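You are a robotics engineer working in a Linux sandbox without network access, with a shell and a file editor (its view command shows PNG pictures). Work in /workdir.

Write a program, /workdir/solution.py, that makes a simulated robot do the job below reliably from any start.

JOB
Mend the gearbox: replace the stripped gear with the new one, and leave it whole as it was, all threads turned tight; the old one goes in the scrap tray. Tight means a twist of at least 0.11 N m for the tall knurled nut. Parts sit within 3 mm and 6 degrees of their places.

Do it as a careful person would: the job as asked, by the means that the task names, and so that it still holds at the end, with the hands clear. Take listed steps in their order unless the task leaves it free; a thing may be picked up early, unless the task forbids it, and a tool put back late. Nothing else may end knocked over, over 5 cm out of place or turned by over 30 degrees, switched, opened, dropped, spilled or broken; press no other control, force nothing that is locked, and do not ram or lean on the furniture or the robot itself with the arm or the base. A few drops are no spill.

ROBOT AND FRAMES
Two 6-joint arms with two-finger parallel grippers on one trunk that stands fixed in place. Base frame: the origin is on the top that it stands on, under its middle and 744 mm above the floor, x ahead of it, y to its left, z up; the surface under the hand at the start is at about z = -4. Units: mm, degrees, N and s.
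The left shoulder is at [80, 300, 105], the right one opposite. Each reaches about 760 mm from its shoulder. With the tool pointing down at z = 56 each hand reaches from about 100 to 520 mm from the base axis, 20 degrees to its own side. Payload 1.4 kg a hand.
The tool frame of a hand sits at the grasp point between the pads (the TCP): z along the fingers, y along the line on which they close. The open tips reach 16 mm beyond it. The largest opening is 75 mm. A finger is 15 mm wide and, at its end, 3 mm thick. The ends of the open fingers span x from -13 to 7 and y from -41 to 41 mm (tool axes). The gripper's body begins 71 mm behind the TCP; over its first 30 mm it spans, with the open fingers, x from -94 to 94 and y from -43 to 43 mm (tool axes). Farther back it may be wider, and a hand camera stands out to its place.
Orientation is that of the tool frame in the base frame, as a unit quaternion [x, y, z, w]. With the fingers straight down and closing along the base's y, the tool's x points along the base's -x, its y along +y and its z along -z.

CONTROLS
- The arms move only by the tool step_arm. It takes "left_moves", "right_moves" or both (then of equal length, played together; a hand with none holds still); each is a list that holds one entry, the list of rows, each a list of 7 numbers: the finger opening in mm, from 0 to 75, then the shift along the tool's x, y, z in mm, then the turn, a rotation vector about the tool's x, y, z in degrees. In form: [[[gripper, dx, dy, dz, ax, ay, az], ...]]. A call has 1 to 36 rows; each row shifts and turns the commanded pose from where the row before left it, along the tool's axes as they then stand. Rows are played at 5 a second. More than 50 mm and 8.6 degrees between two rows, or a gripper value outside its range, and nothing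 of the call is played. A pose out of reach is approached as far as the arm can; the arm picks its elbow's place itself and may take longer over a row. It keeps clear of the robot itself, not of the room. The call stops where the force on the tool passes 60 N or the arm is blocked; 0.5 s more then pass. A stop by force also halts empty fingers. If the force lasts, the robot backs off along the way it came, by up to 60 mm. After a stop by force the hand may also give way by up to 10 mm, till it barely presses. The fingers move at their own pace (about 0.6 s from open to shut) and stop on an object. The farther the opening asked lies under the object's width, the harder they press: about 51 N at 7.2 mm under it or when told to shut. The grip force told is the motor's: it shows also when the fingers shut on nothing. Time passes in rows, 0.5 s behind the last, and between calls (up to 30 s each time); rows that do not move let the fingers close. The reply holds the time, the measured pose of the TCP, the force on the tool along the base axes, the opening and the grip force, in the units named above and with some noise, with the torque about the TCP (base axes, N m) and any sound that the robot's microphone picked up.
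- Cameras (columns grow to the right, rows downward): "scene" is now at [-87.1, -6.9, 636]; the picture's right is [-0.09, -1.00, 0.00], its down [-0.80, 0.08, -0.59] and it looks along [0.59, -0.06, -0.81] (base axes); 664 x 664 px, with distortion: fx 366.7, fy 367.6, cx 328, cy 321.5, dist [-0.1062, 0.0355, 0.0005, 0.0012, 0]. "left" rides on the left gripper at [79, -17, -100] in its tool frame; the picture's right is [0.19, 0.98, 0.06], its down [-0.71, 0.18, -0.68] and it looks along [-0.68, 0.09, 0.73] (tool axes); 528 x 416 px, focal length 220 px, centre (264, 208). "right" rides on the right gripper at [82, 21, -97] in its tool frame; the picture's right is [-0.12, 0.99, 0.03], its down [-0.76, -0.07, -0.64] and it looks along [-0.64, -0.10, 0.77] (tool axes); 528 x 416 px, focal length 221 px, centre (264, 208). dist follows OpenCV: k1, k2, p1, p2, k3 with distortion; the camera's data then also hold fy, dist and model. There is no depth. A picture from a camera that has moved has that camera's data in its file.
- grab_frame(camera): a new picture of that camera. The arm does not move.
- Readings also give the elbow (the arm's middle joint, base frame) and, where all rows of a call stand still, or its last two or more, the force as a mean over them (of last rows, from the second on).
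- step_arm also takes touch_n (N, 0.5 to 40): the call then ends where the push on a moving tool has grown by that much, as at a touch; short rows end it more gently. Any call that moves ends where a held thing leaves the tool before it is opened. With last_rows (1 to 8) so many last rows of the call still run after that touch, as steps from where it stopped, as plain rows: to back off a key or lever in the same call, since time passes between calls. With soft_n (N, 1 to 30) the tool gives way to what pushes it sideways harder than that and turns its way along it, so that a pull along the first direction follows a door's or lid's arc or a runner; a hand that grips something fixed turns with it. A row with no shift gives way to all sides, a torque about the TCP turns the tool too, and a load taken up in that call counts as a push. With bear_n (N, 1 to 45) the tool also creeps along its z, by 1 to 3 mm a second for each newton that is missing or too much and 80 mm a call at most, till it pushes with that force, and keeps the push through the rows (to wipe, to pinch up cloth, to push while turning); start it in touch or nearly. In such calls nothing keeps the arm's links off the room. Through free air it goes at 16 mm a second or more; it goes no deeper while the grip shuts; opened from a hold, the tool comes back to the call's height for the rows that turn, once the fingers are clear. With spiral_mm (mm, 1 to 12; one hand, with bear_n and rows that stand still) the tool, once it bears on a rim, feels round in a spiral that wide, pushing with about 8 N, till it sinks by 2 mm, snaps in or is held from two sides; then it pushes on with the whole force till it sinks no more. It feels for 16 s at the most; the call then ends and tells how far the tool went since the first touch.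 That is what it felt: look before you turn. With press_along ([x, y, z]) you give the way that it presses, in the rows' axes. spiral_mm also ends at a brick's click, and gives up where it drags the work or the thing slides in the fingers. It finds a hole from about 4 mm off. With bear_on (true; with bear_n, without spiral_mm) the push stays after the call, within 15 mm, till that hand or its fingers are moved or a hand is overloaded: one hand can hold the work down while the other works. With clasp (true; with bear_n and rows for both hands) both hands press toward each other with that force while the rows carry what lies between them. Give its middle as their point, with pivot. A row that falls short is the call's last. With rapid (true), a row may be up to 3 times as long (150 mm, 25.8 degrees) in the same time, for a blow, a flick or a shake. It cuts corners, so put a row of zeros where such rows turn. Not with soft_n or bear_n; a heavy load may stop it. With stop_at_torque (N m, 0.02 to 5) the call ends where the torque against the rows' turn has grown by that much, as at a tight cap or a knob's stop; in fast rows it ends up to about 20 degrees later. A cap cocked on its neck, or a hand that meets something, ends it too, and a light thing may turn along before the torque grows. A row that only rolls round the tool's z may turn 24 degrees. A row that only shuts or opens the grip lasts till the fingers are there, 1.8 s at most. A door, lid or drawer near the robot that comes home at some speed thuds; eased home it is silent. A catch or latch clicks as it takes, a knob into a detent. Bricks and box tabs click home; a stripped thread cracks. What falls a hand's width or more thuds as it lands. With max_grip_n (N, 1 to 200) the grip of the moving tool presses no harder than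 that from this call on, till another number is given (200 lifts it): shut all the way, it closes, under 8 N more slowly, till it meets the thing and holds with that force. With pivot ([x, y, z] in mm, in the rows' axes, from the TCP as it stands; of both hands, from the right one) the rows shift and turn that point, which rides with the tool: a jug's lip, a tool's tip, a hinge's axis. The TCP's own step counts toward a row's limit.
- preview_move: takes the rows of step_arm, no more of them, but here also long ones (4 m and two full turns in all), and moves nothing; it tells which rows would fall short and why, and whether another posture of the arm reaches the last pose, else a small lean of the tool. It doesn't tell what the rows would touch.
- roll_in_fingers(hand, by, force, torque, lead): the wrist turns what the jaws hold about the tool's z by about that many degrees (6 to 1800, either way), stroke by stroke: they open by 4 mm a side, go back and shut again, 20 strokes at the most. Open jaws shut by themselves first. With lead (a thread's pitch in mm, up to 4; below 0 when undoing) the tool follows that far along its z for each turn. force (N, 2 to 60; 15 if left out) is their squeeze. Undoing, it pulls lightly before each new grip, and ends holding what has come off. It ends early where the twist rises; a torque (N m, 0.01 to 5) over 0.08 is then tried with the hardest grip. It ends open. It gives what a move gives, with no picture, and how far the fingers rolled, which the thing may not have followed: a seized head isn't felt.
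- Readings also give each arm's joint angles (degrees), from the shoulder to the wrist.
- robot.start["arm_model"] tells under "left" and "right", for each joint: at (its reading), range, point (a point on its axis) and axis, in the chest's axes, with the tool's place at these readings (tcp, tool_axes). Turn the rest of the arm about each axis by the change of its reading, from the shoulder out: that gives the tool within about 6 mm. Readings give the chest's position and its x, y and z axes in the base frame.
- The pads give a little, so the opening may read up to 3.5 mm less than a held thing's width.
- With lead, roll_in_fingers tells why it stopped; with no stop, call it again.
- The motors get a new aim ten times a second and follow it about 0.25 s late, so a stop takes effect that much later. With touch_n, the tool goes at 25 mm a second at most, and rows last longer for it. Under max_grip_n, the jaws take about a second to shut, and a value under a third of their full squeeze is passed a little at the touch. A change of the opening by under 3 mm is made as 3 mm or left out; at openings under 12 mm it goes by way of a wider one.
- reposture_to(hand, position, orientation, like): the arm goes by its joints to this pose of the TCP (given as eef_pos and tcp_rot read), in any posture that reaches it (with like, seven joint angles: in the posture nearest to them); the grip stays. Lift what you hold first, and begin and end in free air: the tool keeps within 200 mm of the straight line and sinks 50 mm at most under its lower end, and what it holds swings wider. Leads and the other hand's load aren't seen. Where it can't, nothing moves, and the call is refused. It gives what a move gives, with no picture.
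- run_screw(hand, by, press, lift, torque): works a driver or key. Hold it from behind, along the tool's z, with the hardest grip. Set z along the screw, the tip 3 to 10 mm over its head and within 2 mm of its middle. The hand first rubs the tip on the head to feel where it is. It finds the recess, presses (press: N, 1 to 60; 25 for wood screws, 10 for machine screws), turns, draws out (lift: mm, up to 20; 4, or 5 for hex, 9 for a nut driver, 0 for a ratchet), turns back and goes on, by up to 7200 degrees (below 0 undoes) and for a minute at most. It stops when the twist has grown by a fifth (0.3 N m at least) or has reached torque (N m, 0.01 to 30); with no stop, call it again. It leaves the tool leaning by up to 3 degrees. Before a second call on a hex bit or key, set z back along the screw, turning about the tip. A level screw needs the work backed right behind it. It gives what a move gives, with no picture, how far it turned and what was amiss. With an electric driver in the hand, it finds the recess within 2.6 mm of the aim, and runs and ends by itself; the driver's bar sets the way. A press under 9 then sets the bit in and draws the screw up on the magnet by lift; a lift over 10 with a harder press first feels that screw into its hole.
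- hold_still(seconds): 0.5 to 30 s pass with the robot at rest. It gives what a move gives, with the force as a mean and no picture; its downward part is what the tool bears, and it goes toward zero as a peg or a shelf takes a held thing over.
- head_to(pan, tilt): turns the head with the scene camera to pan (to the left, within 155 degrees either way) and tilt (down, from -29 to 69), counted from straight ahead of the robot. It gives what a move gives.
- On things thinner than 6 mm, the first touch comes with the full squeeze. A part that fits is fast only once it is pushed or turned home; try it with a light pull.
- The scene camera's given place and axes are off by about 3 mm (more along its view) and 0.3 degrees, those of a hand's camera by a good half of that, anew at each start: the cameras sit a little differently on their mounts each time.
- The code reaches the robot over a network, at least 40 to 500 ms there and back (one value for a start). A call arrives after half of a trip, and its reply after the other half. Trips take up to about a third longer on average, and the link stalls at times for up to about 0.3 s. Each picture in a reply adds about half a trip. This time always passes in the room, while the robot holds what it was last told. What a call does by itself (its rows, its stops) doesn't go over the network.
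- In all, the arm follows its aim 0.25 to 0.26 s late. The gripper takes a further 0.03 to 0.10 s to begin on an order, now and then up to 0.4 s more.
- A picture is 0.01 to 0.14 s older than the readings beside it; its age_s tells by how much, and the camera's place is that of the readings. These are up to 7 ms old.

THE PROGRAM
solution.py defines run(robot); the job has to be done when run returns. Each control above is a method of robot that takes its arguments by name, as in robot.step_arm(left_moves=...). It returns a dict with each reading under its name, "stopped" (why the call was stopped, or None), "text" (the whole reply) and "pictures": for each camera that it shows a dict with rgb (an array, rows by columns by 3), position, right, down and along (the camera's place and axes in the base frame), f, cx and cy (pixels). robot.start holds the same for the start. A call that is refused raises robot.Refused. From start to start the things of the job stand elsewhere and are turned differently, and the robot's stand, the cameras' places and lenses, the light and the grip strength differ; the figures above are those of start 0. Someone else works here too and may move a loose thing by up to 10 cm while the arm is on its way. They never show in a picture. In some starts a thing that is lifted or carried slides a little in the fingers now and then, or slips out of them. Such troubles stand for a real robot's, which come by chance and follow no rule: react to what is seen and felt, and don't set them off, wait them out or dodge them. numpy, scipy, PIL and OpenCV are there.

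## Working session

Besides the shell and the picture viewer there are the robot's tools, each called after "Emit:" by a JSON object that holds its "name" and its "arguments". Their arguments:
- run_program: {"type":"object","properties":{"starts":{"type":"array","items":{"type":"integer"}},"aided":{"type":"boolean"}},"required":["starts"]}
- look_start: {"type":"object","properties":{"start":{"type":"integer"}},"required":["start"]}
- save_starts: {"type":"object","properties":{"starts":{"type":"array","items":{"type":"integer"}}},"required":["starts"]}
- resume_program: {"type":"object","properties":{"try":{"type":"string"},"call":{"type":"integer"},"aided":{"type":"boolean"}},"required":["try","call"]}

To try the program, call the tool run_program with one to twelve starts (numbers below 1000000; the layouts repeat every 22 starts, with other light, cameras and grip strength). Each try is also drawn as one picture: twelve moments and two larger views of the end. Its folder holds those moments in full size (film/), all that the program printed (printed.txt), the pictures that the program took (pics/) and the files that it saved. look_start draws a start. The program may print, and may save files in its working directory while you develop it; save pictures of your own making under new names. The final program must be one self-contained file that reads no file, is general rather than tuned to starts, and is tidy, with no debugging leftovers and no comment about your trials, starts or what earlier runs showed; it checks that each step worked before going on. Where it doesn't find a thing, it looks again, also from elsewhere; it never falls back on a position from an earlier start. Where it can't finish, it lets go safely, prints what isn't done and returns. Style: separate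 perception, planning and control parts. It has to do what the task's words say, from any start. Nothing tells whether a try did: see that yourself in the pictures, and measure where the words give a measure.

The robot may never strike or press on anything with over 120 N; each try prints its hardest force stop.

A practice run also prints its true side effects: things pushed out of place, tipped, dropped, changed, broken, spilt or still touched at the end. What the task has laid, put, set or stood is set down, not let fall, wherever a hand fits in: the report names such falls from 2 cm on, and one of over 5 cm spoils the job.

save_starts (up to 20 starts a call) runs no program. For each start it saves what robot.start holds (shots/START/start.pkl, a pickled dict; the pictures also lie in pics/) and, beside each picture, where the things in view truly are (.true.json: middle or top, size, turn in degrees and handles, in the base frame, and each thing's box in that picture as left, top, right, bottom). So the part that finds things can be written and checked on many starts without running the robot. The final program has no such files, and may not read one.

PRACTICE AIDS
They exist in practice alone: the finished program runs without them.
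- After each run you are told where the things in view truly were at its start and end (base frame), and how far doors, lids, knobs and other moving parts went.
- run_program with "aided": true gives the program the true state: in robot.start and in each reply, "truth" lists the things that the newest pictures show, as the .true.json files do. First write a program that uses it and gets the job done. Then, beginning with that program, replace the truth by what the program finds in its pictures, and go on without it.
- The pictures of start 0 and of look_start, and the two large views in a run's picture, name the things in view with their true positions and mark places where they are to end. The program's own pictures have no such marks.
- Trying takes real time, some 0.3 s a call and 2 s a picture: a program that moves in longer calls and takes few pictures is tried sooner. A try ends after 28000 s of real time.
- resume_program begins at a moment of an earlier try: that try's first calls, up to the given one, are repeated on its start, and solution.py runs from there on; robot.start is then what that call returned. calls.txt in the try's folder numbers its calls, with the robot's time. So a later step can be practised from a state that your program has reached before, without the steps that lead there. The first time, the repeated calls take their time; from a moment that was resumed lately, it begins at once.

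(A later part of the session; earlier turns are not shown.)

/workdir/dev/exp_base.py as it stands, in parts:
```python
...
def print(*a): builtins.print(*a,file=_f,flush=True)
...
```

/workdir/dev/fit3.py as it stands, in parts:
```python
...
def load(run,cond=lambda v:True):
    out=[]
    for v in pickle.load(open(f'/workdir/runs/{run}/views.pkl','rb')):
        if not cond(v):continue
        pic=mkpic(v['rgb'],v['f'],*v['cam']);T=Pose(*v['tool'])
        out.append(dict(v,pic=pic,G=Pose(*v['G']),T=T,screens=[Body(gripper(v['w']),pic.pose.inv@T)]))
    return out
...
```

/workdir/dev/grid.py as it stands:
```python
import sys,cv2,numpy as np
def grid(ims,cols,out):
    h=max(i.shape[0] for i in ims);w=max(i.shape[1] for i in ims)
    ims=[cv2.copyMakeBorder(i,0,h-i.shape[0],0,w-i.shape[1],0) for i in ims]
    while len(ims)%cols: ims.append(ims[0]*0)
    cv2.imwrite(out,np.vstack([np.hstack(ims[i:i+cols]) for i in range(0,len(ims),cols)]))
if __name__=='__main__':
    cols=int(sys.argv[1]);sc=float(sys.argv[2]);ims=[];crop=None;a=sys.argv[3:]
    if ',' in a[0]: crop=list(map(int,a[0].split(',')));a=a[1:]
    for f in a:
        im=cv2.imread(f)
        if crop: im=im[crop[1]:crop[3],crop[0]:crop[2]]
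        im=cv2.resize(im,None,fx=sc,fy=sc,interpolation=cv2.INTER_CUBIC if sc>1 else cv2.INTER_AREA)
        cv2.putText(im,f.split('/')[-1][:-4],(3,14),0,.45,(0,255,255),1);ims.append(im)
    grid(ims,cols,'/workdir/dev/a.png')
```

```bash
cd /workdir && ls src; cat src/0*.py src/50_arm.py src/70_arm.py
```

```text
10_geometry.py
20_models.py
25_bench.py
30_vision.py
40_survey.py
45_parts.py
50_arm.py
70_arm.py
# =====================================================================================
# Kinematics, and where the hands truly are
# =====================================================================================


class Chain:
    """The arm as its motors know it."""

    USED = [0, 1, 3, 4, 5, 6]

    def __init__(self, model, chest):
        self.rest = np.array(model["at"])[self.USED]
        self.low, self.high = np.array(model["range"])[self.USED].T
        self.points = chest(np.array(model["point"])[self.USED])
        self.axes = unit(np.array(model["axis"])[self.USED]) @ chest.R.T
        axes = Rotation.from_matrix(np.array(model["tool_axes"]).T).as_matrix()
        self.tool = chest @ Pose(axes, model["tcp"])

    def forward(self, joints):
        """The tool's pose, and a point and the direction of each joint's axis."""
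        moved, points, axes = Pose(), [], []
        for point, axis, angle in zip(self.points, self.axes, joints - self.rest):
            points.append(moved(point))
            axes.append(moved.R @ axis)
            R = turn(axis * angle)
            moved = moved @ Pose(R, point - R @ point)
        return moved @ self.tool, np.array(points), np.array(axes)

    def slopes(self, joints):
        """The tool's pose, and its change for a degree of each joint."""
        tool, points, axes = self.forward(joints)
        return tool, np.vstack([np.radians(np.cross(axes, tool.p - points)).T, axes.T])

    def inverse(self, goal, joints=None):
        """Joint angles for a pose, whatever their ranges; None if there are none."""
        if joints is None:
            joints = self.rest.copy()
            swivel = heading(goal.p - self.points[0]) - heading(self.tool.p - self.points[0])
            joints[0] += wrap(swivel) * self.axes[0, 2]
            tool, _, axes = self.forward(joints)
            joints[5] += heading(tool.R.T @ goal.R @ X) * (axes[5] @ tool.R @ Z)
        balance = np.array([1, 1, 1, 3.5, 3.5, 3.5])
        for _ in range(25):
            tool, slopes = self.slopes(joints)
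            error, slopes = tool.change_to(goal) * balance, slopes * balance[:, None]
            if np.abs(error).max() < 0.02:
                return np.r_[joints[:5], wrap(joints[5])]
            step = np.linalg.solve(slopes.T @ slopes + 0.003 * np.eye(6), slopes.T @ error)
            joints = joints + step * min(1, 25 / np.abs(step).max())
        return None

    def room(self, joints):
        """Degrees left to the nearest end of a range, or to a nearly straight elbow."""
        if joints is None:
            return -90.0
        return float(min((joints - self.low).min(), (self.high - joints).min(), joints[2] - 22))


class HandEstimate:
    """A Kalman filter for what lies between a hand's readings and its true pose."""

    OFFSET, BASE, MOUNT, SAG, PLAY, SIZE = (
        slice(0, 6), slice(6, 9), slice(9, 15), slice(15, 21), slice(21, 27), 27)
    PLAY_DEGREES = np.array([0.12, 0.06, 0.05, 0.07, 0.09, 0.08])

    def __init__(self, chain, mount):
        self.chain, self.given_mount = chain, mount
        self.state = np.zeros(28)
        self.state[self.SAG] = [0, 0.08, 0.03, 0.25, 0.07, 0]
        self.covariance = np.diag(np.r_[[2.5] * 6, [9] * 3, [1.7] * 3, [0.17] * 3,
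                                        0, 0.06, 0.05, 0.1, 0.08, 0, self.PLAY_DEGREES, 0] ** 2)

    def joint_errors(self, joints, state):
        tool, points, axes = self.chain.forward(joints)
        levers = np.einsum("ij,ij->i", np.cross(tool(-120 * Z) - points, -Z), axes) / 100
        return state[self.OFFSET] + state[self.PLAY] + state[self.SAG] * levers

    def true_tool(self, joints, state=None):
        state = self.state if state is None else state
        tool = self.chain.forward(joints + self.joint_errors(joints, state))[0]
        return tool.shifted(state[self.BASE])

    def mount(self, state=None):
        """The camera's pose in the tool's frame."""
        state = self.state if state is None else state
        return about(np.zeros(3), state[self.MOUNT]) @ self.given_mount

    def joints_for(self, tool, near=None):
        """The joint readings at which the tool truly has this pose."""
        joints = self.chain.inverse(tool.shifted(-self.state[self.BASE]), near)
        if joints is None:
            return None
        return joints - self.joint_errors(joints - self.state[self.OFFSET], self.state)

    def moved(self, travel):
        """A joint that has turned may rest anywhere in its play."""
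        keep = np.ones(28)
        keep[self.PLAY] = np.exp(-np.abs(travel) / 0.3 - 0.05)
        self.state *= keep
        self.covariance *= np.outer(keep, keep)
        self.covariance[self.PLAY, self.PLAY] += np.diag(
            self.PLAY_DEGREES ** 2 * (1 - keep[self.PLAY] ** 2))

    def linearise(self, function, state):
        value = function(state)
        return value, np.array([(function(state + way) - value) * 100
                                for way in np.eye(28) * 0.01]).T

    def doubt(self, function):
        slopes = self.linearise(function, self.state)[1]
        return slopes @ self.covariance @ slopes.T

    def observe(self, error_of, noise):
        """Take in a measurement: error_of(state) is zero for the true state, up to the noise."""
        state = self.state
        for _ in range(3):
            error, slopes = self.linearise(error_of, state)
            gain = np.linalg.solve(slopes @ self.covariance @ slopes.T + noise,
                                   slopes @ self.covariance).T
            before, state = state, self.state - gain @ (error + slopes @ (self.state - state))
            if np.abs(state - before).max() < 0.5:
                break
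        rest = np.eye(28) - gain @ slopes
        self.state = state
        self.covariance = rest @ self.covariance @ rest.T + gain @ noise @ gain.T
# =====================================================================================
# Control: one arm
# =====================================================================================


class Trouble(Exception):
    """A step did not work out."""


class Arm:
    """Moves a hand by its true poses, through soft joints that stick."""

    STIFFNESS = np.array([70, 65, 70, 10, 9, 10.0])  # N m a radian
    STICKING = np.array([0.17, 0.22, 0.15, 0.14, 0.2, 0.24])  # degrees

    def __init__(self, link, side, start):
        self.link, self.side = link, side
        chest = Pose(np.array(start["chest axes"]).T, start["chest position"])
        self.chain = Chain(start["arm_model"][side], chest)
        self.estimate = HandEstimate(self.chain, None)
        self.joints = self.chain.rest
        self.take(start)
        self.estimate.given_mount = self.read.inv @ Picture(start["pictures"][side]).pose
        self.command, self.rests = self.read, 0
        self.target, self.lead = self.joints, np.zeros(6)
        self.opening = 75.0

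    def take(self, reply):
        def reading(name):
            return reply[f"{self.side}_{name}"]
        self.read = Pose(Rotation.from_quat(reading("tcp_rot")).as_matrix(), reading("eef_pos"))
        coarse = np.array(reading("joint angles"), float)[Chain.USED]
        joints = self.chain.inverse(self.read, coarse)
        joints = coarse if joints is None else (joints + coarse) / 2
        self.estimate.moved(joints - self.joints)
        self.joints = joints
        self.width, self.squeeze = reading("width"), reading("finger_force")
        self.force, self.torque = np.array(reading("ft_force")), np.array(reading("wrist_torque"))

    @property
    def tool(self):
        return self.estimate.true_tool(self.joints)

    @property
    def aim(self):
        return self.estimate.true_tool(self.target)

    def _play(self, commands, **options):
        """Play a row for each commanded pose, or several where it lies far off."""
        rows = []
        for command in commands:
            start, change = self.command, self.command.change_to(command)
            count = int(max(np.linalg.norm(change[:3]) / 48, np.linalg.norm(change[3:]) / 25)) + 1
            for index in range(count):
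                pose = start.nudged(change * (index + 1) / count)
                step, self.command = self.command.inv @ pose, pose
                rows.append([float(v) for v in (self.opening, *step.p, *turn_vector(step.R))])
        for first in range(0, len(rows), 36):
            part = rows[first:first + 36]
            quick = {"rapid": True} if max(np.linalg.norm(r[4:]) for r in part) > 8.5 else {}
            reply = self.link.call("step_arm", **{f"{self.side}_moves": [part]}, **quick, **options)
            if reply["stopped"]:
                self.command, self.target, self.rests = self.read, self.joints, 0
                return False
        return True

    def follow(self, path, push=0.0, free=True):
        """Go through these joint angles, pressing down with push (N; one for each, or for all).

        In free air, where the hand comes to rest shows where its command truly lies."""
        commands, before = [], self.joints
        for joints, force in zip(path, np.broadcast_to(push, len(path))):
            self.lead = np.clip(self.lead + 4 * (joints - before), -self.STICKING, self.STICKING)
            levers = np.degrees(self.chain.slopes(joints)[1][2]) / 1000
            aimed = joints + self.lead - np.degrees(levers * force / self.STIFFNESS)
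            aimed = np.clip(aimed, self.chain.low + 0.6, self.chain.high - 0.6)
            commands.append(self.chain.forward(aimed)[0])
            before = joints
        self.target = before
        if not self._play(commands):
            return False
        if free:
            self.rests += 1
            miss = self.chain.forward(self.target)[0].change_to(self.read)
            self.command = self.command.nudged(miss * max(1 / self.rests, 0.3))
        return True

    def path_through(self, poses):
        path = [self.target]
        for pose in poses:
            path.append(self.estimate.joints_for(pose, path[-1]))
            if self.chain.room(path[-1]) < -3:
                raise Trouble(f"the {self.side} hand doesn't reach where it has to go")
        return path[1:]

    def move(self, goal, step=8.0, **how):
        """Go straight to a pose, by rows of that many mm."""
        start = self.aim
        change = start.change_to(goal)
        count = int(max(np.linalg.norm(change[:3]) / step, np.linalg.norm(change[3:]) / 8)) + 1
        poses = [start.nudged(change * (index + 1) / count) for index in range(count)]
        return self.follow(self.path_through(poses), **how)

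    def settle(self, goal, within=0.45, tries=8):
        """Come to rest closely on a pose in free air."""
        for _ in range(tries):
            miss = self.tool.change_to(goal)
            if np.linalg.norm(miss * [1, 1, 0.5, 0.4, 0.4, 0.3]) < within:
                break
            self.move(goal)

    def grip(self, opening, force=200):
        self.opening = float(opening)
        self._play([self.command] * 2, max_grip_n=force)cat: 'src/0*.py': No such file or directory
```

```bash
cd /workdir && cat dev/exp_base.py dev/exp4.py dev/lib.py
```

```text
import pickle,time,builtins
_f=open('log.txt','w')
def print(*a): builtins.print(*a,file=_f,flush=True)
np.set_printoptions(precision=2,suppress=True,linewidth=200)
class XArm(Arm):
    def picture(self):
        r=self.link.call('grab_frame',camera=self.side);pic=Picture(r['pictures'][self.side]);pic.pose=self.tool@self.estimate.mount();return pic
    def fingers(self,pic):
        e=self.estimate;M=e.mount();old=pic.pose;pic.pose=M;b=Body(gripper(self.width));f=lambda m:Outline(pic,[b.at(m)])
        sp=np.diag([2,2,2,.05,.05,.05])
        m,o,c=fit_motion(pic,f,np.zeros(3),sp*2,seek(f(Pose()),np.zeros(3),sp,self.link.rng,600))
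        seen=M.inv@about(np.zeros(3),m)
        e.observe(lambda s:Pose().change_to(e.mount(s)@seen),c+np.diag([.2,.2,.2,9,9,9])**2)
        pic.pose=self.tool@e.mount()
    def look(self,lid,fingers=False,screens=()):
        pic=self.picture();rig=self.link;e=self.estimate
        if fingers:self.fingers(pic)
        T=self.tool;s0=rig.s*(1+e.state[e.SIZE]/100);M=e.mount();bs=[Body(FRAME,rig.G,s0)]+([Body(LID,rig.G.shifted(Z*RIM*s0),s0)] if lid else [])
        def seen(st):
            C=e.true_tool(self.joints,st)@e.mount(st)
            return Pose(C.R,rig.G.p+(C.p-rig.G.p)*s0/(rig.s*(1+st[e.SIZE]/100)))@M.inv
        sp=np.linalg.cholesky(e.doubt(lambda st:T.change_to(seen(st)))+np.diag([1,1,1,.3,.3,.3])**2)
        sc=[Body(gripper(self.width),T),*screens]
        f=lambda m:Outline(pic,[b.at(m@b.pose) for b in bs],sc)
        if len(f(Pose()))>60:
            m,o,c=fit_motion(pic,f,T.p,sp*4,seek(f(Pose()),T.p,sp,rig.rng))
            Tm=about(T.p,m).inv@T
            if o.agreement()>.5: e.observe(lambda st:Tm.change_to(seen(st)),c*2+np.diag([.12]*3+[.06]*3)**2)
            print('  look',rig.n,len(o),round(o.agreement(),2),m,'size',round(e.state[e.SIZE],2))
        pic.pose=self.tool@e.mount()
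        rig.views.append(dict(rgb=pic.rgb,f=pic.focal[0],cam=(pic.pose.R,pic.pose.p),tool=(self.tool.R,self.tool.p),w=self.width,G=(rig.G.R,rig.G.p),s=self.scale,n=rig.n,truth=rig.truth,tag=rig.tag))
        return pic
    @property
    def scale(self): return self.link.s*(1+self.estimate.state[27]/100)
    def follow(self,path,**k):
        q0=self.joints;r=super().follow(path,**k);self.link.log.append((k.get('free',True),len(path),q0,self.target,self.lead,self.joints));return r
    def settle(self,goal,**k):
        n=self.link.n;super().settle(goal,**k)
    def eased(self,pose,near=None):
        for _ in range(12):
            q=self.estimate.joints_for(pose,near)
            over=10 if q is None else q[3]-85
            if over<.2:return q
            pose=pose.nudged(np.r_[0,0,0,np.cross(level(heading(pose.p-self.chain.points[0])),Z)*over*.6])
        return q
    def go(self,goal):
        q=self.eased(goal);n=int(np.abs((q-self.target)/[5,5,5,6,6,14]).max())+1
        return self.follow(list(np.linspace(self.target,q,n+1)[1:])+[q])
    def say(self,t):
        T=self.link.G.inv@self.tool
        print(t,'#%d'%self.link.n,'tip',T(Z*TIP),'ax',T.R[:2,2]*57.3,'w',self.width,'sq',self.squeeze,'F',self.force,'M',self.torque,'j6',round(self.joints[5]))
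class Rig:
    def __init__(self,robot):
        self.robot=robot;self.rng=np.random.default_rng(0);self.n=0;self.views=[];self.log=[];self.tag=''
        self.truth=t=robot.start['truth']
        g=lambda n:[x for x in t if x['name']==n]
        l=g('gearbox lid')[0];n=g('tall knurled nut')
        c=np.mean([x['centre'] for x in [l]+n],0);c[2]=g('scrap tray')[0]['foot_top_z'][0]
        self.G,self.s=upright(c,l['yaw']),l['size'][0]/118
        self.left,self.right=XArm(self,'left',robot.start),XArm(self,'right',robot.start)
        self.left.estimate.covariance[27,27]=1
    def call(self,name,**k):
        r=getattr(self.robot,name)(**k);self.n+=1
        if 'left_eef_pos' in r: self.left.take(r);self.right.take(r)
        if r.get('truth'):self.truth=r['truth']
        if r['stopped']:print('   STOP',self.n,r['stopped'])
        if name=='step_arm':
            for l in r['text'].splitlines():
                if not l.startswith(('xx','left_','right_','clock','chest','head','left joints','right joints','stopped in')):print('     >',self.n,l[:200])
        return r
    def tell(self,name='nut'):
        c=[x for x in self.truth if name in x['name'] and 'centre' in x]
        if c:
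            x=min(c,key=lambda x:np.linalg.norm(self.left.tool.p-x['centre']));print('      T',x['name'][-8:],self.G.inv(x['centre']).round(1),x['yaw'],x['tilt'])
def down(az):
    x=level(az);return np.c_[x,np.cross(-Z,x),-Z]
def unscrew(a,x):
    rig=a.link;G=rig.G;s=a.scale;top=G(np.array([x,0,RIM+EAR+NUT_HEIGHT])*s)
    home=heading(a.chain.points[0]-top);a.opening=26
    a.go(Pose(down(home-115),top+Z*(TIP+20)));a.look(1)
    a.settle(Pose(down(home-115),top+Z*(TIP+5)));rig.tell()
    p=top+Z*(TIP-8)
    for k in range(14):
        a.settle(Pose(down(home-115),p),within=.6);a.grip(0);z0=a.tool.p[2];a.held=a.tool.inv(p-Z*(TIP-8+NUT_HEIGHT*s))
        n=16;sh=np.linspace(0,1,n+1)
        a.follow(a.path_through([Pose(down(home-115+230*t),p+Z*.5*t) for t in np.r_[0,sh,1]]),push=-7,free=False)
        if a.tool.p[2]-z0>5:break
        p=p+Z*.5
        a.follow([a.target],free=False);a.grip(26)
        a.follow(a.path_through([Pose(down(home+115-230*t),p) for t in sh[1:]]))
    a.target=a.joints;a.move(Pose(a.aim.R,top+Z*(TIP+22)),step=4);a.say('off %d'%k);a.look(1);rig.tell()
def park(a,spot,below,az):
    rig=a.link
    a.go(Pose(down(az),spot+Z*(140)));a.move(Pose(down(az),spot+Z*(below+8)),step=25)
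    a.settle(Pose(down(az),spot+Z*(below+5)),within=1)
    for d in(-4,):
        a.move(Pose(down(az),spot+Z*(below+d)),step=1,free=False);a.say('down %d'%d)
    a.target=a.joints;a.follow([a.target],free=False);a.grip(a.width+14);a.say('let go');rig.tell()
    a.move(a.aim.shifted(Z*30),step=5);rig.tag='parked';a.look(0);rig.tell();a.move(Pose(down(az),spot+Z*140),step=25)
def run(robot):
  rig=Rig(robot)
  try:
    a=rig.left;G=rig.G;yaw=heading(G.R@X)
    a.fingers(Picture(robot.start['pictures']['left']))
    a.move(a.aim.shifted([-20,0,35]))
    home=heading(a.chain.points[0]-G.p);rig.tag='whole'
    for az,off in((60,[-20,-30,150]),(-50,[20,-10,145]),(0,[30,0,140])):
        a.go(Pose(down(home+az),G(off)));a.look(1,True)
    for x,force in((-48,200),(48,25)):
        rig.tag='nut';unscrew(a,x);s=a.scale
        base=G(np.array([x,0,RIM+EAR])*s);home=heading(a.chain.points[0]-base)
        at=lambda az,z:Pose(down(home+az),base+Z*z-down(home+az)@a.held)
        a.go(at(115,18));a.look(1);a.settle(at(115,13),within=.4);a.move(at(115,4),step=1,free=False);a.say('on');rig.tell()
        z=4.5;tight=0
        for k in range(14):
            o=[]
            for az in np.arange(115,-115,-23):
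                a.follow(a.path_through([at(az-11.5,z),at(az-23,z)]),push=4,free=False);z-=.05;o.append(a.torque[2])
            print('   tq',np.array(o));a.say('stroke %d'%k);rig.tell()
            z=max(z,0)
            a.follow([a.target],free=False);a.grip(26)
            if np.mean(o[-3:])>.12:tight+=1
            if tight>1:break
            a.held=Z*(TIP-8+NUT_HEIGHT*s)
            a.follow(a.path_through([at(az,z) for az in np.linspace(-115,115,13)[1:]]));a.settle(at(115,z),within=.6);a.grip(0,force)
        a.follow(a.path_through([at(az,z) for az in np.linspace(-115,0,7)[1:]]));a.settle(at(0,z),within=.6);a.grip(0)
        for sg in(-1,1):
            o=[];az0=0 if sg<0 else -40
            for d in np.arange(2,41,2):
                a.follow(a.path_through([at(az0+sg*d,z)]),free=False);o.append((a.torque[2],min([x for x in rig.truth if 'nut' in x['name']],key=lambda t:np.linalg.norm(a.tool.p-t['centre']))['yaw']))
            print(np.array(o).T)
        a.grip(26);a.move(a.aim.shifted(Z*30))
    for arm in(rig.left,):
      for z in(30,140):
        for roll in(0,60,110):
          o=[]
          for r in(130,150,170,190,210):
            g=Pose(down(-40+180+roll),arm.chain.points[0]*[1,1,0]+level(-40)*r+Z*z);e=arm.command.inv@g
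            t=robot.preview_move(left_moves=[[[75.,*map(float,e.p),*map(float,turn_vector(e.R))]]])
            o.append((r,'body' in t['text'],arm.chain.inverse(g).round()[1:4].tolist()))
          print(z,roll,o)
    print(t)
  finally: pickle.dump(rig.views,open('views.pkl','wb'));pickle.dump(rig.log,open('log.pkl','wb'))
import glob,pickle,sys,json,os
for f in sorted(glob.glob('/workdir/src/[0-8]*.py')): exec(compile(open(f).read(),f,'exec'))
sys.path.insert(0,'/workdir/dev')
from grid import grid
np.set_printoptions(precision=2,suppress=True,linewidth=200)
def draw(pic,outs,sc=2,box=None,gamma=.8,txt=None):
    x0,y0,x1,y1=box or (0,0,*pic.size)
    x0=max(0,int(x0));y0=max(0,int(y0));x1=int(x1);y1=int(y1)
    im=cv2.resize(pic.rgb[y0:y1,x0:x1,::-1],None,fx=sc,fy=sc,interpolation=cv2.INTER_CUBIC)
    im=(255*(im/255.)**gamma).astype(np.uint8)
    for o in outs:
        m=np.abs(o.misfit(o.pixels))
        for p,w,e in zip(o.pixels,o.weight,m):
            c=(0,255,0) if w>0 and e<.8 else (0,0,255)
            q=((p-[x0,y0]+.5)*sc-.5)
            cv2.circle(im,(int(q[0]*16),int(q[1]*16)),12 if sc>1 else 4,c,-1,cv2.LINE_AA,4)
    if txt: cv2.putText(im,txt,(3,14),0,.45,(0,255,255),1)
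    return im
def mkpic(rgb,f,R,p):
    return Picture(dict(rgb=rgb,f=f,cx=264,cy=208,right=R[:,0],down=R[:,1],along=R[:,2],position=p))
```

```bash
cd /workdir && cat dev/exp3.py dev/exp2.py dev/fit3.py dev/t_survey.py dev/grid.py dev/zoom.py; ls runs; ls runs/011_start15 runs/011_start15/pics | head -60
```

```text
def probe(a,seat,clear,depth,name,offs=(0,.6,1.2,1.8,2.6)):
    for ax in(0,1):
        for o in offs[ax:]:
            g=seat.shifted(seat.R[:,ax]*o)
            a.move(g.shifted(Z*(clear+3)),step=3);a.settle(g.shifted(Z*clear),within=.35);d0=seat.inv(a.tool.p)
            a.move(g.shifted(Z*(clear-depth)),step=1,free=False);d1=seat.inv(a.tool.p)
            print(name,ax,o,'from',d0,'to',d1,'F',a.force,a.width);a.link.tell(name)
            a.target=a.joints;a.move(g.shifted(Z*(clear+2)),step=2,free=False)
def run(robot):
  rig=Rig(robot)
  try:
    a=rig.left;G=rig.G;yaw=heading(G.R@X)
    a.fingers(Picture(robot.start['pictures']['left']))
    a.move(a.aim.shifted([-20,0,35]))
    home=heading(a.chain.points[0]-G.p);rig.tag='whole'
    for az,off in((60,[-20,-30,150]),(-50,[20,-10,145]),(0,[30,0,140])):
        a.go(Pose(down(home+az),G(off)));a.look(1,True)
    for x,spot in((48,[-70,-125,0]),(-48,[-130,-115,0])):
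        rig.tag='nut';unscrew(a,x);sp=G(spot)
        if x>0:
            R=down(home);seat=Pose(R,G(np.array([x,0,RIM+EAR])*a.scale)-R@a.held)
            a.go(seat.shifted(Z*18));a.look(1);probe(a,seat,12,9,'nut');a.move(seat.shifted(Z*30));a.look(1)
        park(a,sp,TIP-8+NUT_HEIGHT*a.scale,yaw+180)
    s=a.scale;a.opening=30;az=yaw+180
    top=G(Z*(RIM+LID_TOP)*s);rig.tag='lid on'
    a.go(Pose(down(az),top+Z*(TIP+15)));a.look(1)
    a.settle(Pose(down(az),top+Z*(TIP-8)));a.grip(0);a.say('lid');a.look(1);seat=a.tool
    a.move(seat.shifted(Z*18),step=2,free=False);rig.tag='lid up';a.look(0);probe(a,seat,16,10,'lid');a.move(seat.shifted(Z*35))
    sp=G([-100,-190,0]);park(a,sp,TIP-8+LID_TOP*s,az);rig.tell('lid')
    a.opening=75;rig.tag='open'
    for az in(-100,0,100):
        R=down(home+az);a.go(Pose(R,G([0,0,115])-R@X*25));a.look(0,True)
    top=G(np.array([-11,-3,82])*a.scale);a.opening=28
    a.go(Pose(down(home),top+Z*(TIP+12)));a.look(0);a.settle(Pose(down(home),top+Z*(TIP-12)));a.grip(0);a.say('gear');seat=a.tool
    for i in range(5):a.move(a.aim.shifted(Z*6),step=2,free=False);a.say('lift');rig.tell('stripped')
    rig.tag='gear up';a.look(0);probe(a,seat,23,12,'stripped');a.move(seat.shifted(Z*40))
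    park(a,G([30,-150,0]),TIP-12+24*s,yaw+180);rig.tell('stripped')
    a.opening=75;rig.tag='empty'
    for az in(-110,-60,0,60,110):
      for off in([-20,0,130],[0,0,100]):
        R=down(home+az);a.go(Pose(R,G(off)-R@X*(25 if off[2]<110 else 10)));a.look(0,True)
  finally: pickle.dump(rig.views,open('views.pkl','wb'));pickle.dump(rig.log,open('log.pkl','wb'))
def run(robot):
  rig=Rig(robot)
  try:
    a=rig.left;G=rig.G;yaw=heading(G.R@X)
    a.fingers(Picture(robot.start['pictures']['left']))
    a.move(a.aim.shifted([-20,0,35]))
    home=heading(a.chain.points[0]-G.p)
    for az,off in((60,[-20,-30,150]),(-50,[20,-10,145]),(0,[30,0,140])):
        a.go(Pose(down(home+az),G(off)));a.look(1,True)
    for x,spot in((48,[-60,-110,0]),(-48,[-130,-110,0])):
        unscrew(a,x);sp=G(spot)
        park(a,sp,TIP-8+NUT_HEIGHT*a.scale,yaw+180)
    s=a.scale;a.opening=30;az=yaw+180
    top=G(Z*(RIM+LID_TOP)*s)
    a.go(Pose(down(az),top+Z*(TIP+15)));a.look(1)
    a.settle(Pose(down(az),top+Z*(TIP-8)));a.grip(0,35);a.say('lid');rig.tag='lid';a.look(1)
    for i in range(6):
        a.move(a.aim.shifted(Z*6),step=2,free=False);a.say('lift');rig.tell('lid')
    a.look(0);rig.tell('lid')
    sp=G([30,-110,0]);park(a,sp,TIP-8+LID_TOP*s,az);rig.tell('lid')
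    a.opening=75;rig.tag='open'
    rig.call('grab_frame',camera='scene');print(rig.truth)
    for az in(-110,-60,0,60,110):
      for off in([-20,0,130],[0,0,100]):
        R=down(home+az);a.go(Pose(R,G(off)-R@X*(45 if off[2]<110 else 20)));a.look(0,True)
    print(rig.truth)
  finally: pickle.dump(rig.views,open('views.pkl','wb'))
from fitmodel import *
P0=dict(ix=34.2,iy=27.2,hx=36.9,hy=29.9,rim=68.6,gx=57,gy=8.8,sx=48,sr=2.4,sz=80,cx=-10.5,cy=0,dz=64,hr=8,hz=81,br=2.8,px=19,py=0,pz=64,pr=2.4,rr=16,shz=76,shr=2.5)
def model(p,gear=True):
    g=type('g',(),p)
    F=[FRAME[0],*FRAME[3:],Block((-g.hx,g.hx),(-g.hy,g.hy),(40.6,g.rim),solid=False),rectangle(g.ix,g.iy,g.rim),Block((-36.8,36.8),(-29.8,29.8),(41,57),sharp=False)]
    for s in(-1,1):
        F+=[Block((s*34.5,s*36.8),(-29.8,29.8),(41,68.5),sharp=False),Block((-36.8,36.8),(s*27.5,s*29.8),(41,68.5),sharp=False),Block((s*36,s*g.gx),(-g.gy,g.gy),(56.1,g.rim-.2)),Round((s*g.sx,0,0),[(68,g.sr),(g.sz,g.sr)],spacing=1.5)]
    if gear:F+=[Round((g.cx,g.cy,0),[(g.dz,g.hr),(g.hz,g.hr)]),ring(np.array([g.cx,g.cy,g.hz]),g.br),ring(np.array([g.cx,g.cy,g.dz]),g.rr,40)]
    F+=[ring(np.array([g.px,g.py,g.pz]),g.pr)]
    return F
def load(run,cond=lambda v:True):
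    out=[]
    for v in pickle.load(open(f'/workdir/runs/{run}/views.pkl','rb')):
        if not cond(v):continue
        pic=mkpic(v['rgb'],v['f'],*v['cam']);T=Pose(*v['tool'])
        out.append(dict(v,pic=pic,G=Pose(*v['G']),T=T,screens=[Body(gripper(v['w']),pic.pose.inv@T)]))
    return out
if __name__=='__main__':
    views=load('009_start0',lambda v:v['tag']=='open')
    P=adjust(views,P0,[k for k in P0 if k not in('shz','shr','hx','hy','rim')],model,(5,5,4,4,3,3,2,2))
    P=adjust(views,P,[k for k in P0 if k not in('shz','shr')],model,(2,2,1.5,1.5,1.5,1.5))
    ims=[]
    for v in views[1::2][:4]:
        c=v['pic'].project(v['G'](Z*65));ims.append(draw(v['pic'],[v['o']],4,(c[0]-110,c[1]-80,c[0]+110,c[1]+80)))
    grid(ims,2,'a.png')
from fit2 import *
import time
ims=[]
for st in map(int,sys.argv[1:]):
    s=pickle.load(open(f'../shots/{st}/start.pkl','rb'));pic=Picture(s['pictures']['scene'])
    t=json.load(open(f'../shots/{st}/pics/000_scene.true.json'))['things'];G,sc=truthG(t);t={x['name']:x for x in t}
    t0=time.time();r=find_gearbox(pic,rng);dt=time.time()-t0
    if r is None: print(st,'NONE');continue
    b=Bench(*r);b.tray=find_tray(pic,b.table);o=Outline(pic,b.things()[:4]).match(1.5)
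    b.floor_plan=fp=FloorPlan(pic,b.table,b.things()+[b.stand]);t0=time.time()
    S=spot_part(pic,b.new_gear,b,[],rng)
    print(st,G.change_to(r[0])[[0,1,5]],'%.1fs %.1fs'%(dt,time.time()-t0),b.tray is not None,[(int(np.linalg.norm(x.pose.p[:2]-t['new gear']['centre'][:2])),int(angle_between(x.pose.R@Z,Z)),round(x.agreement,2)) for x in S[:5]])
    im=np.dstack([fp.bare*200,fp.bare*100,fp.strange*255]).astype(np.uint8)[::-1,::-1].copy();cv2.putText(im,str(st),(3,14),0,.5,(0,255,255));ims.append(im)
grid(ims[::2][:14],7,'a.png')
import sys,cv2,numpy as np
def grid(ims,cols,out):
    h=max(i.shape[0] for i in ims);w=max(i.shape[1] for i in ims)
    ims=[cv2.copyMakeBorder(i,0,h-i.shape[0],0,w-i.shape[1],0) for i in ims]
    while len(ims)%cols: ims.append(ims[0]*0)
    cv2.imwrite(out,np.vstack([np.hstack(ims[i:i+cols]) for i in range(0,len(ims),cols)]))
if __name__=='__main__':
    cols=int(sys.argv[1]);sc=float(sys.argv[2]);ims=[];crop=None;a=sys.argv[3:]
    if ',' in a[0]: crop=list(map(int,a[0].split(',')));a=a[1:]
    for f in a:
        im=cv2.imread(f)
        if crop: im=im[crop[1]:crop[3],crop[0]:crop[2]]
        im=cv2.resize(im,None,fx=sc,fy=sc,interpolation=cv2.INTER_CUBIC if sc>1 else cv2.INTER_AREA)
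        cv2.putText(im,f.split('/')[-1][:-4],(3,14),0,.45,(0,255,255),1);ims.append(im)
    grid(ims,cols,'/workdir/dev/a.png')
import sys,cv2,numpy as np
def zoom(im,box,sc,step=20,gamma=1.0):
    x0,y0,x1,y1=box
    im=cv2.resize(im[y0:y1,x0:x1],None,fx=sc,fy=sc,interpolation=cv2.INTER_CUBIC)
    im=(255*(im/255.)**gamma).astype(np.uint8)
    for x in range((x0//step+1)*step,x1,step):
        u=int((x-x0+.5)*sc);cv2.line(im,(u,0),(u,8),(0,255,255));cv2.putText(im,str(x),(u-12,20),0,.4,(0,255,255))
        for y in range((y0//step+1)*step,y1,step): cv2.circle(im,(u,int((y-y0+.5)*sc)),1,(0,255,0),-1)
    for y in range((y0//step+1)*step,y1,step):
        u=int((y-y0+.5)*sc);cv2.line(im,(0,u),(8,u),(0,255,255));cv2.putText(im,str(y),(10,u+4),0,.4,(0,255,255))
    return im
if __name__=='__main__':
    from grid import grid
    cols=int(sys.argv[1]);sc=int(sys.argv[2]);a=sys.argv[3:]
    grid([zoom(cv2.imread(a[i]),list(map(int,a[i+1].split(','))),sc,gamma=.75) for i in range(0,len(a),2)],cols,'/workdir/dev/a.png')
003_start0
004_start0
004_start13
004_start2
004_start22
004_start4
004_start5
005_start0
006_start0
007_start0
008_start0
008_start4
009_start0
010_start12
010_start21
010_start7
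011_start15
011_start38
runs/011_start15:
calls.txt
film
film.png
log.pkl
log.txt
pics
printed.txt
solution.py
views.pkl

runs/011_start15/pics:
000_left.json
000_left.png
000_right.json
000_right.png
000_scene.json
000_scene.png
004_left.json
004_left.png
006_left.json
006_left.png
009_left.json
009_left.png
011_left.json
011_left.png
111_left.json
111_left.png
113_left.json
113_left.png
369_left.json
369_left.png
443_left.json
443_left.png
445_left.json
445_left.png
```

View /workdir/start0/pics/000_scene.png

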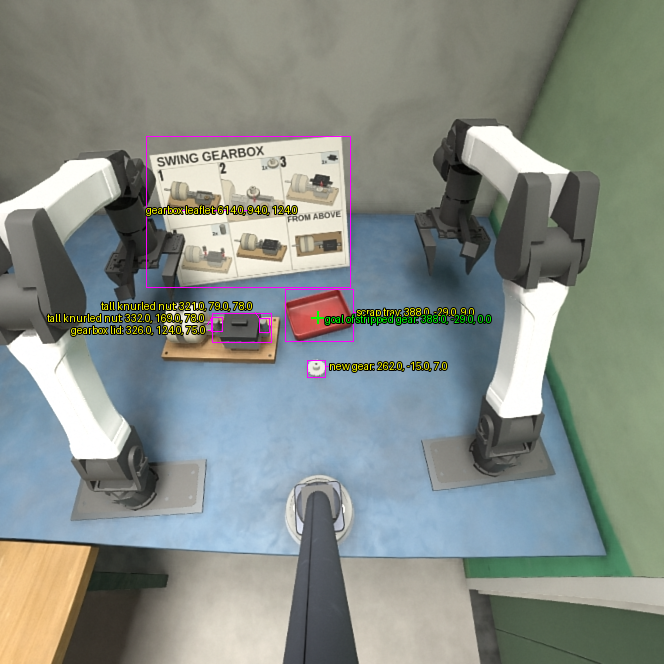

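```bash
cd /workdir/dev && python grid.py 6 0.75 90,130,530,560 $(for i in $(seq 0 21); do echo ../shots/$i/pics/000_scene.png; done)
```

```text
(no output)
```

View /workdir/dev/a.png

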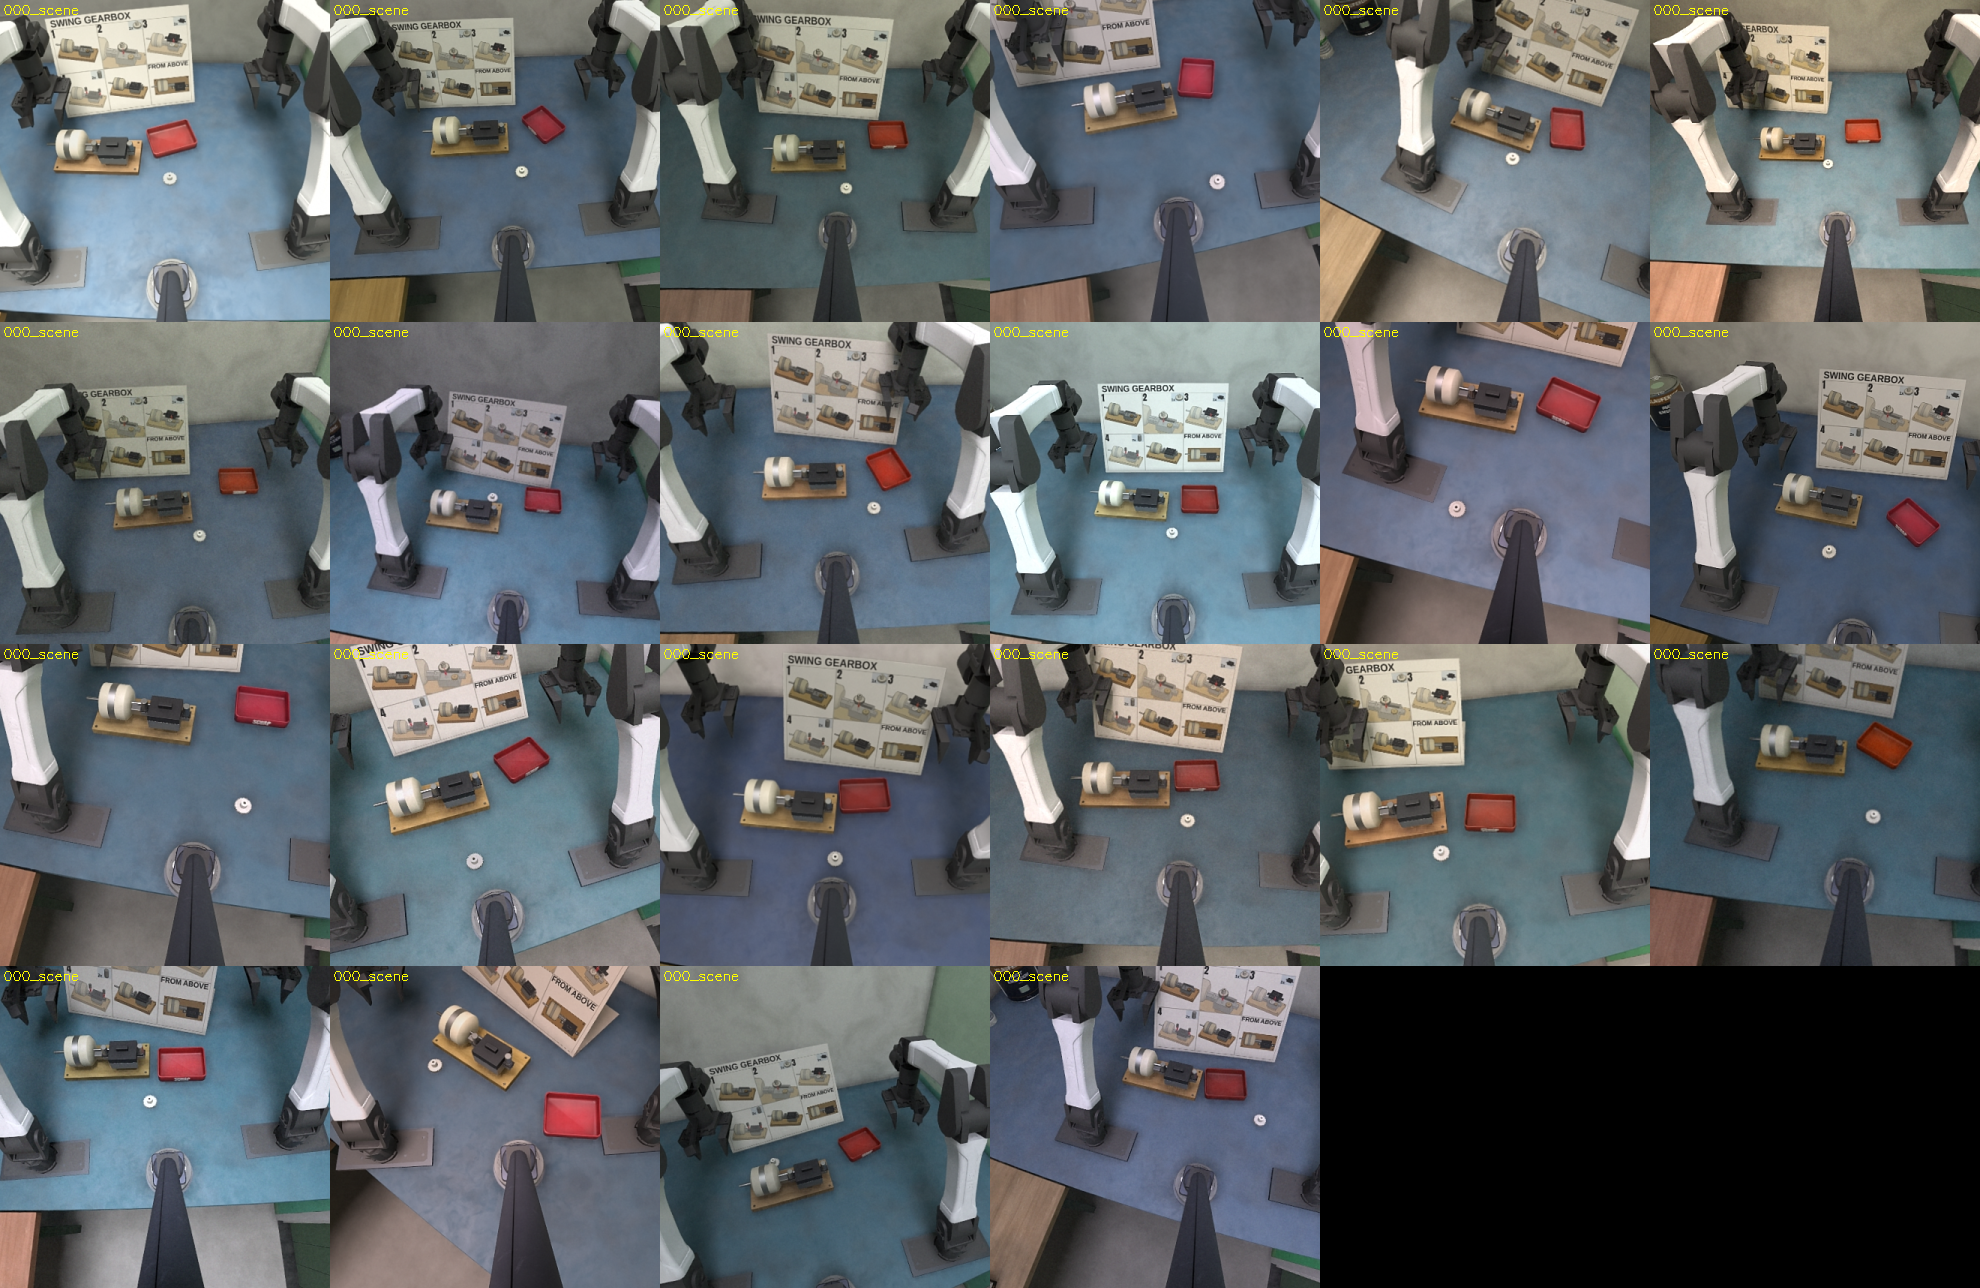

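```bash
cd /workdir/dev && cat > v.py <<'E'
from lib import *
ims=[]
for run in sys.argv[1].split(','):
    V=pickle.load(open(f'/workdir/runs/{run}/views.pkl','rb'))
    print(run,[(i,v['tag']) for i,v in enumerate(V)])
    for i,v in enumerate(V):
        if v['tag'] in sys.argv[2].split(','):
            im=v['rgb'][...,::-1].copy();cv2.putText(im,f"{run} {i} {v['tag']}",(3,14),0,.5,(0,255,255));ims.append(im)
grid(ims[:12],4,'a.png')
E
python v.py 010_start12,010_start7 "parked,gear up,lid up"
```

```text
010_start12 [(0, 'whole'), (1, 'whole'), (2, 'whole'), (3, 'nut'), (4, 'nut'), (5, 'nut'), (6, 'nut'), (7, 'parked'), (8, 'nut'), (9, 'nut'), (10, 'parked'), (11, 'lid on'), (12, 'lid on'), (13, 'lid up'), (14, 'parked'), (15, 'open'), (16, 'open'), (17, 'open'), (18, 'open'), (19, 'gear up'), (20, 'parked'), (21, 'empty'), (22, 'empty'), (23, 'empty'), (24, 'empty'), (25, 'empty'), (26, 'empty'), (27, 'empty'), (28, 'empty'), (29, 'empty'), (30, 'empty')]
010_start7 [(0, 'whole'), (1, 'whole'), (2, 'whole'), (3, 'nut'), (4, 'nut'), (5, 'nut'), (6, 'nut'), (7, 'parked'), (8, 'nut'), (9, 'nut'), (10, 'parked'), (11, 'lid on'), (12, 'lid on'), (13, 'lid up'), (14, 'parked'), (15, 'open'), (16, 'open'), (17, 'open'), (18, 'open'), (19, 'gear up'), (20, 'parked'), (21, 'empty'), (22, 'empty'), (23, 'empty'), (24, 'empty'), (25, 'empty'), (26, 'empty'), (27, 'empty'), (28, 'empty'), (29, 'empty'), (30, 'empty')]
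```

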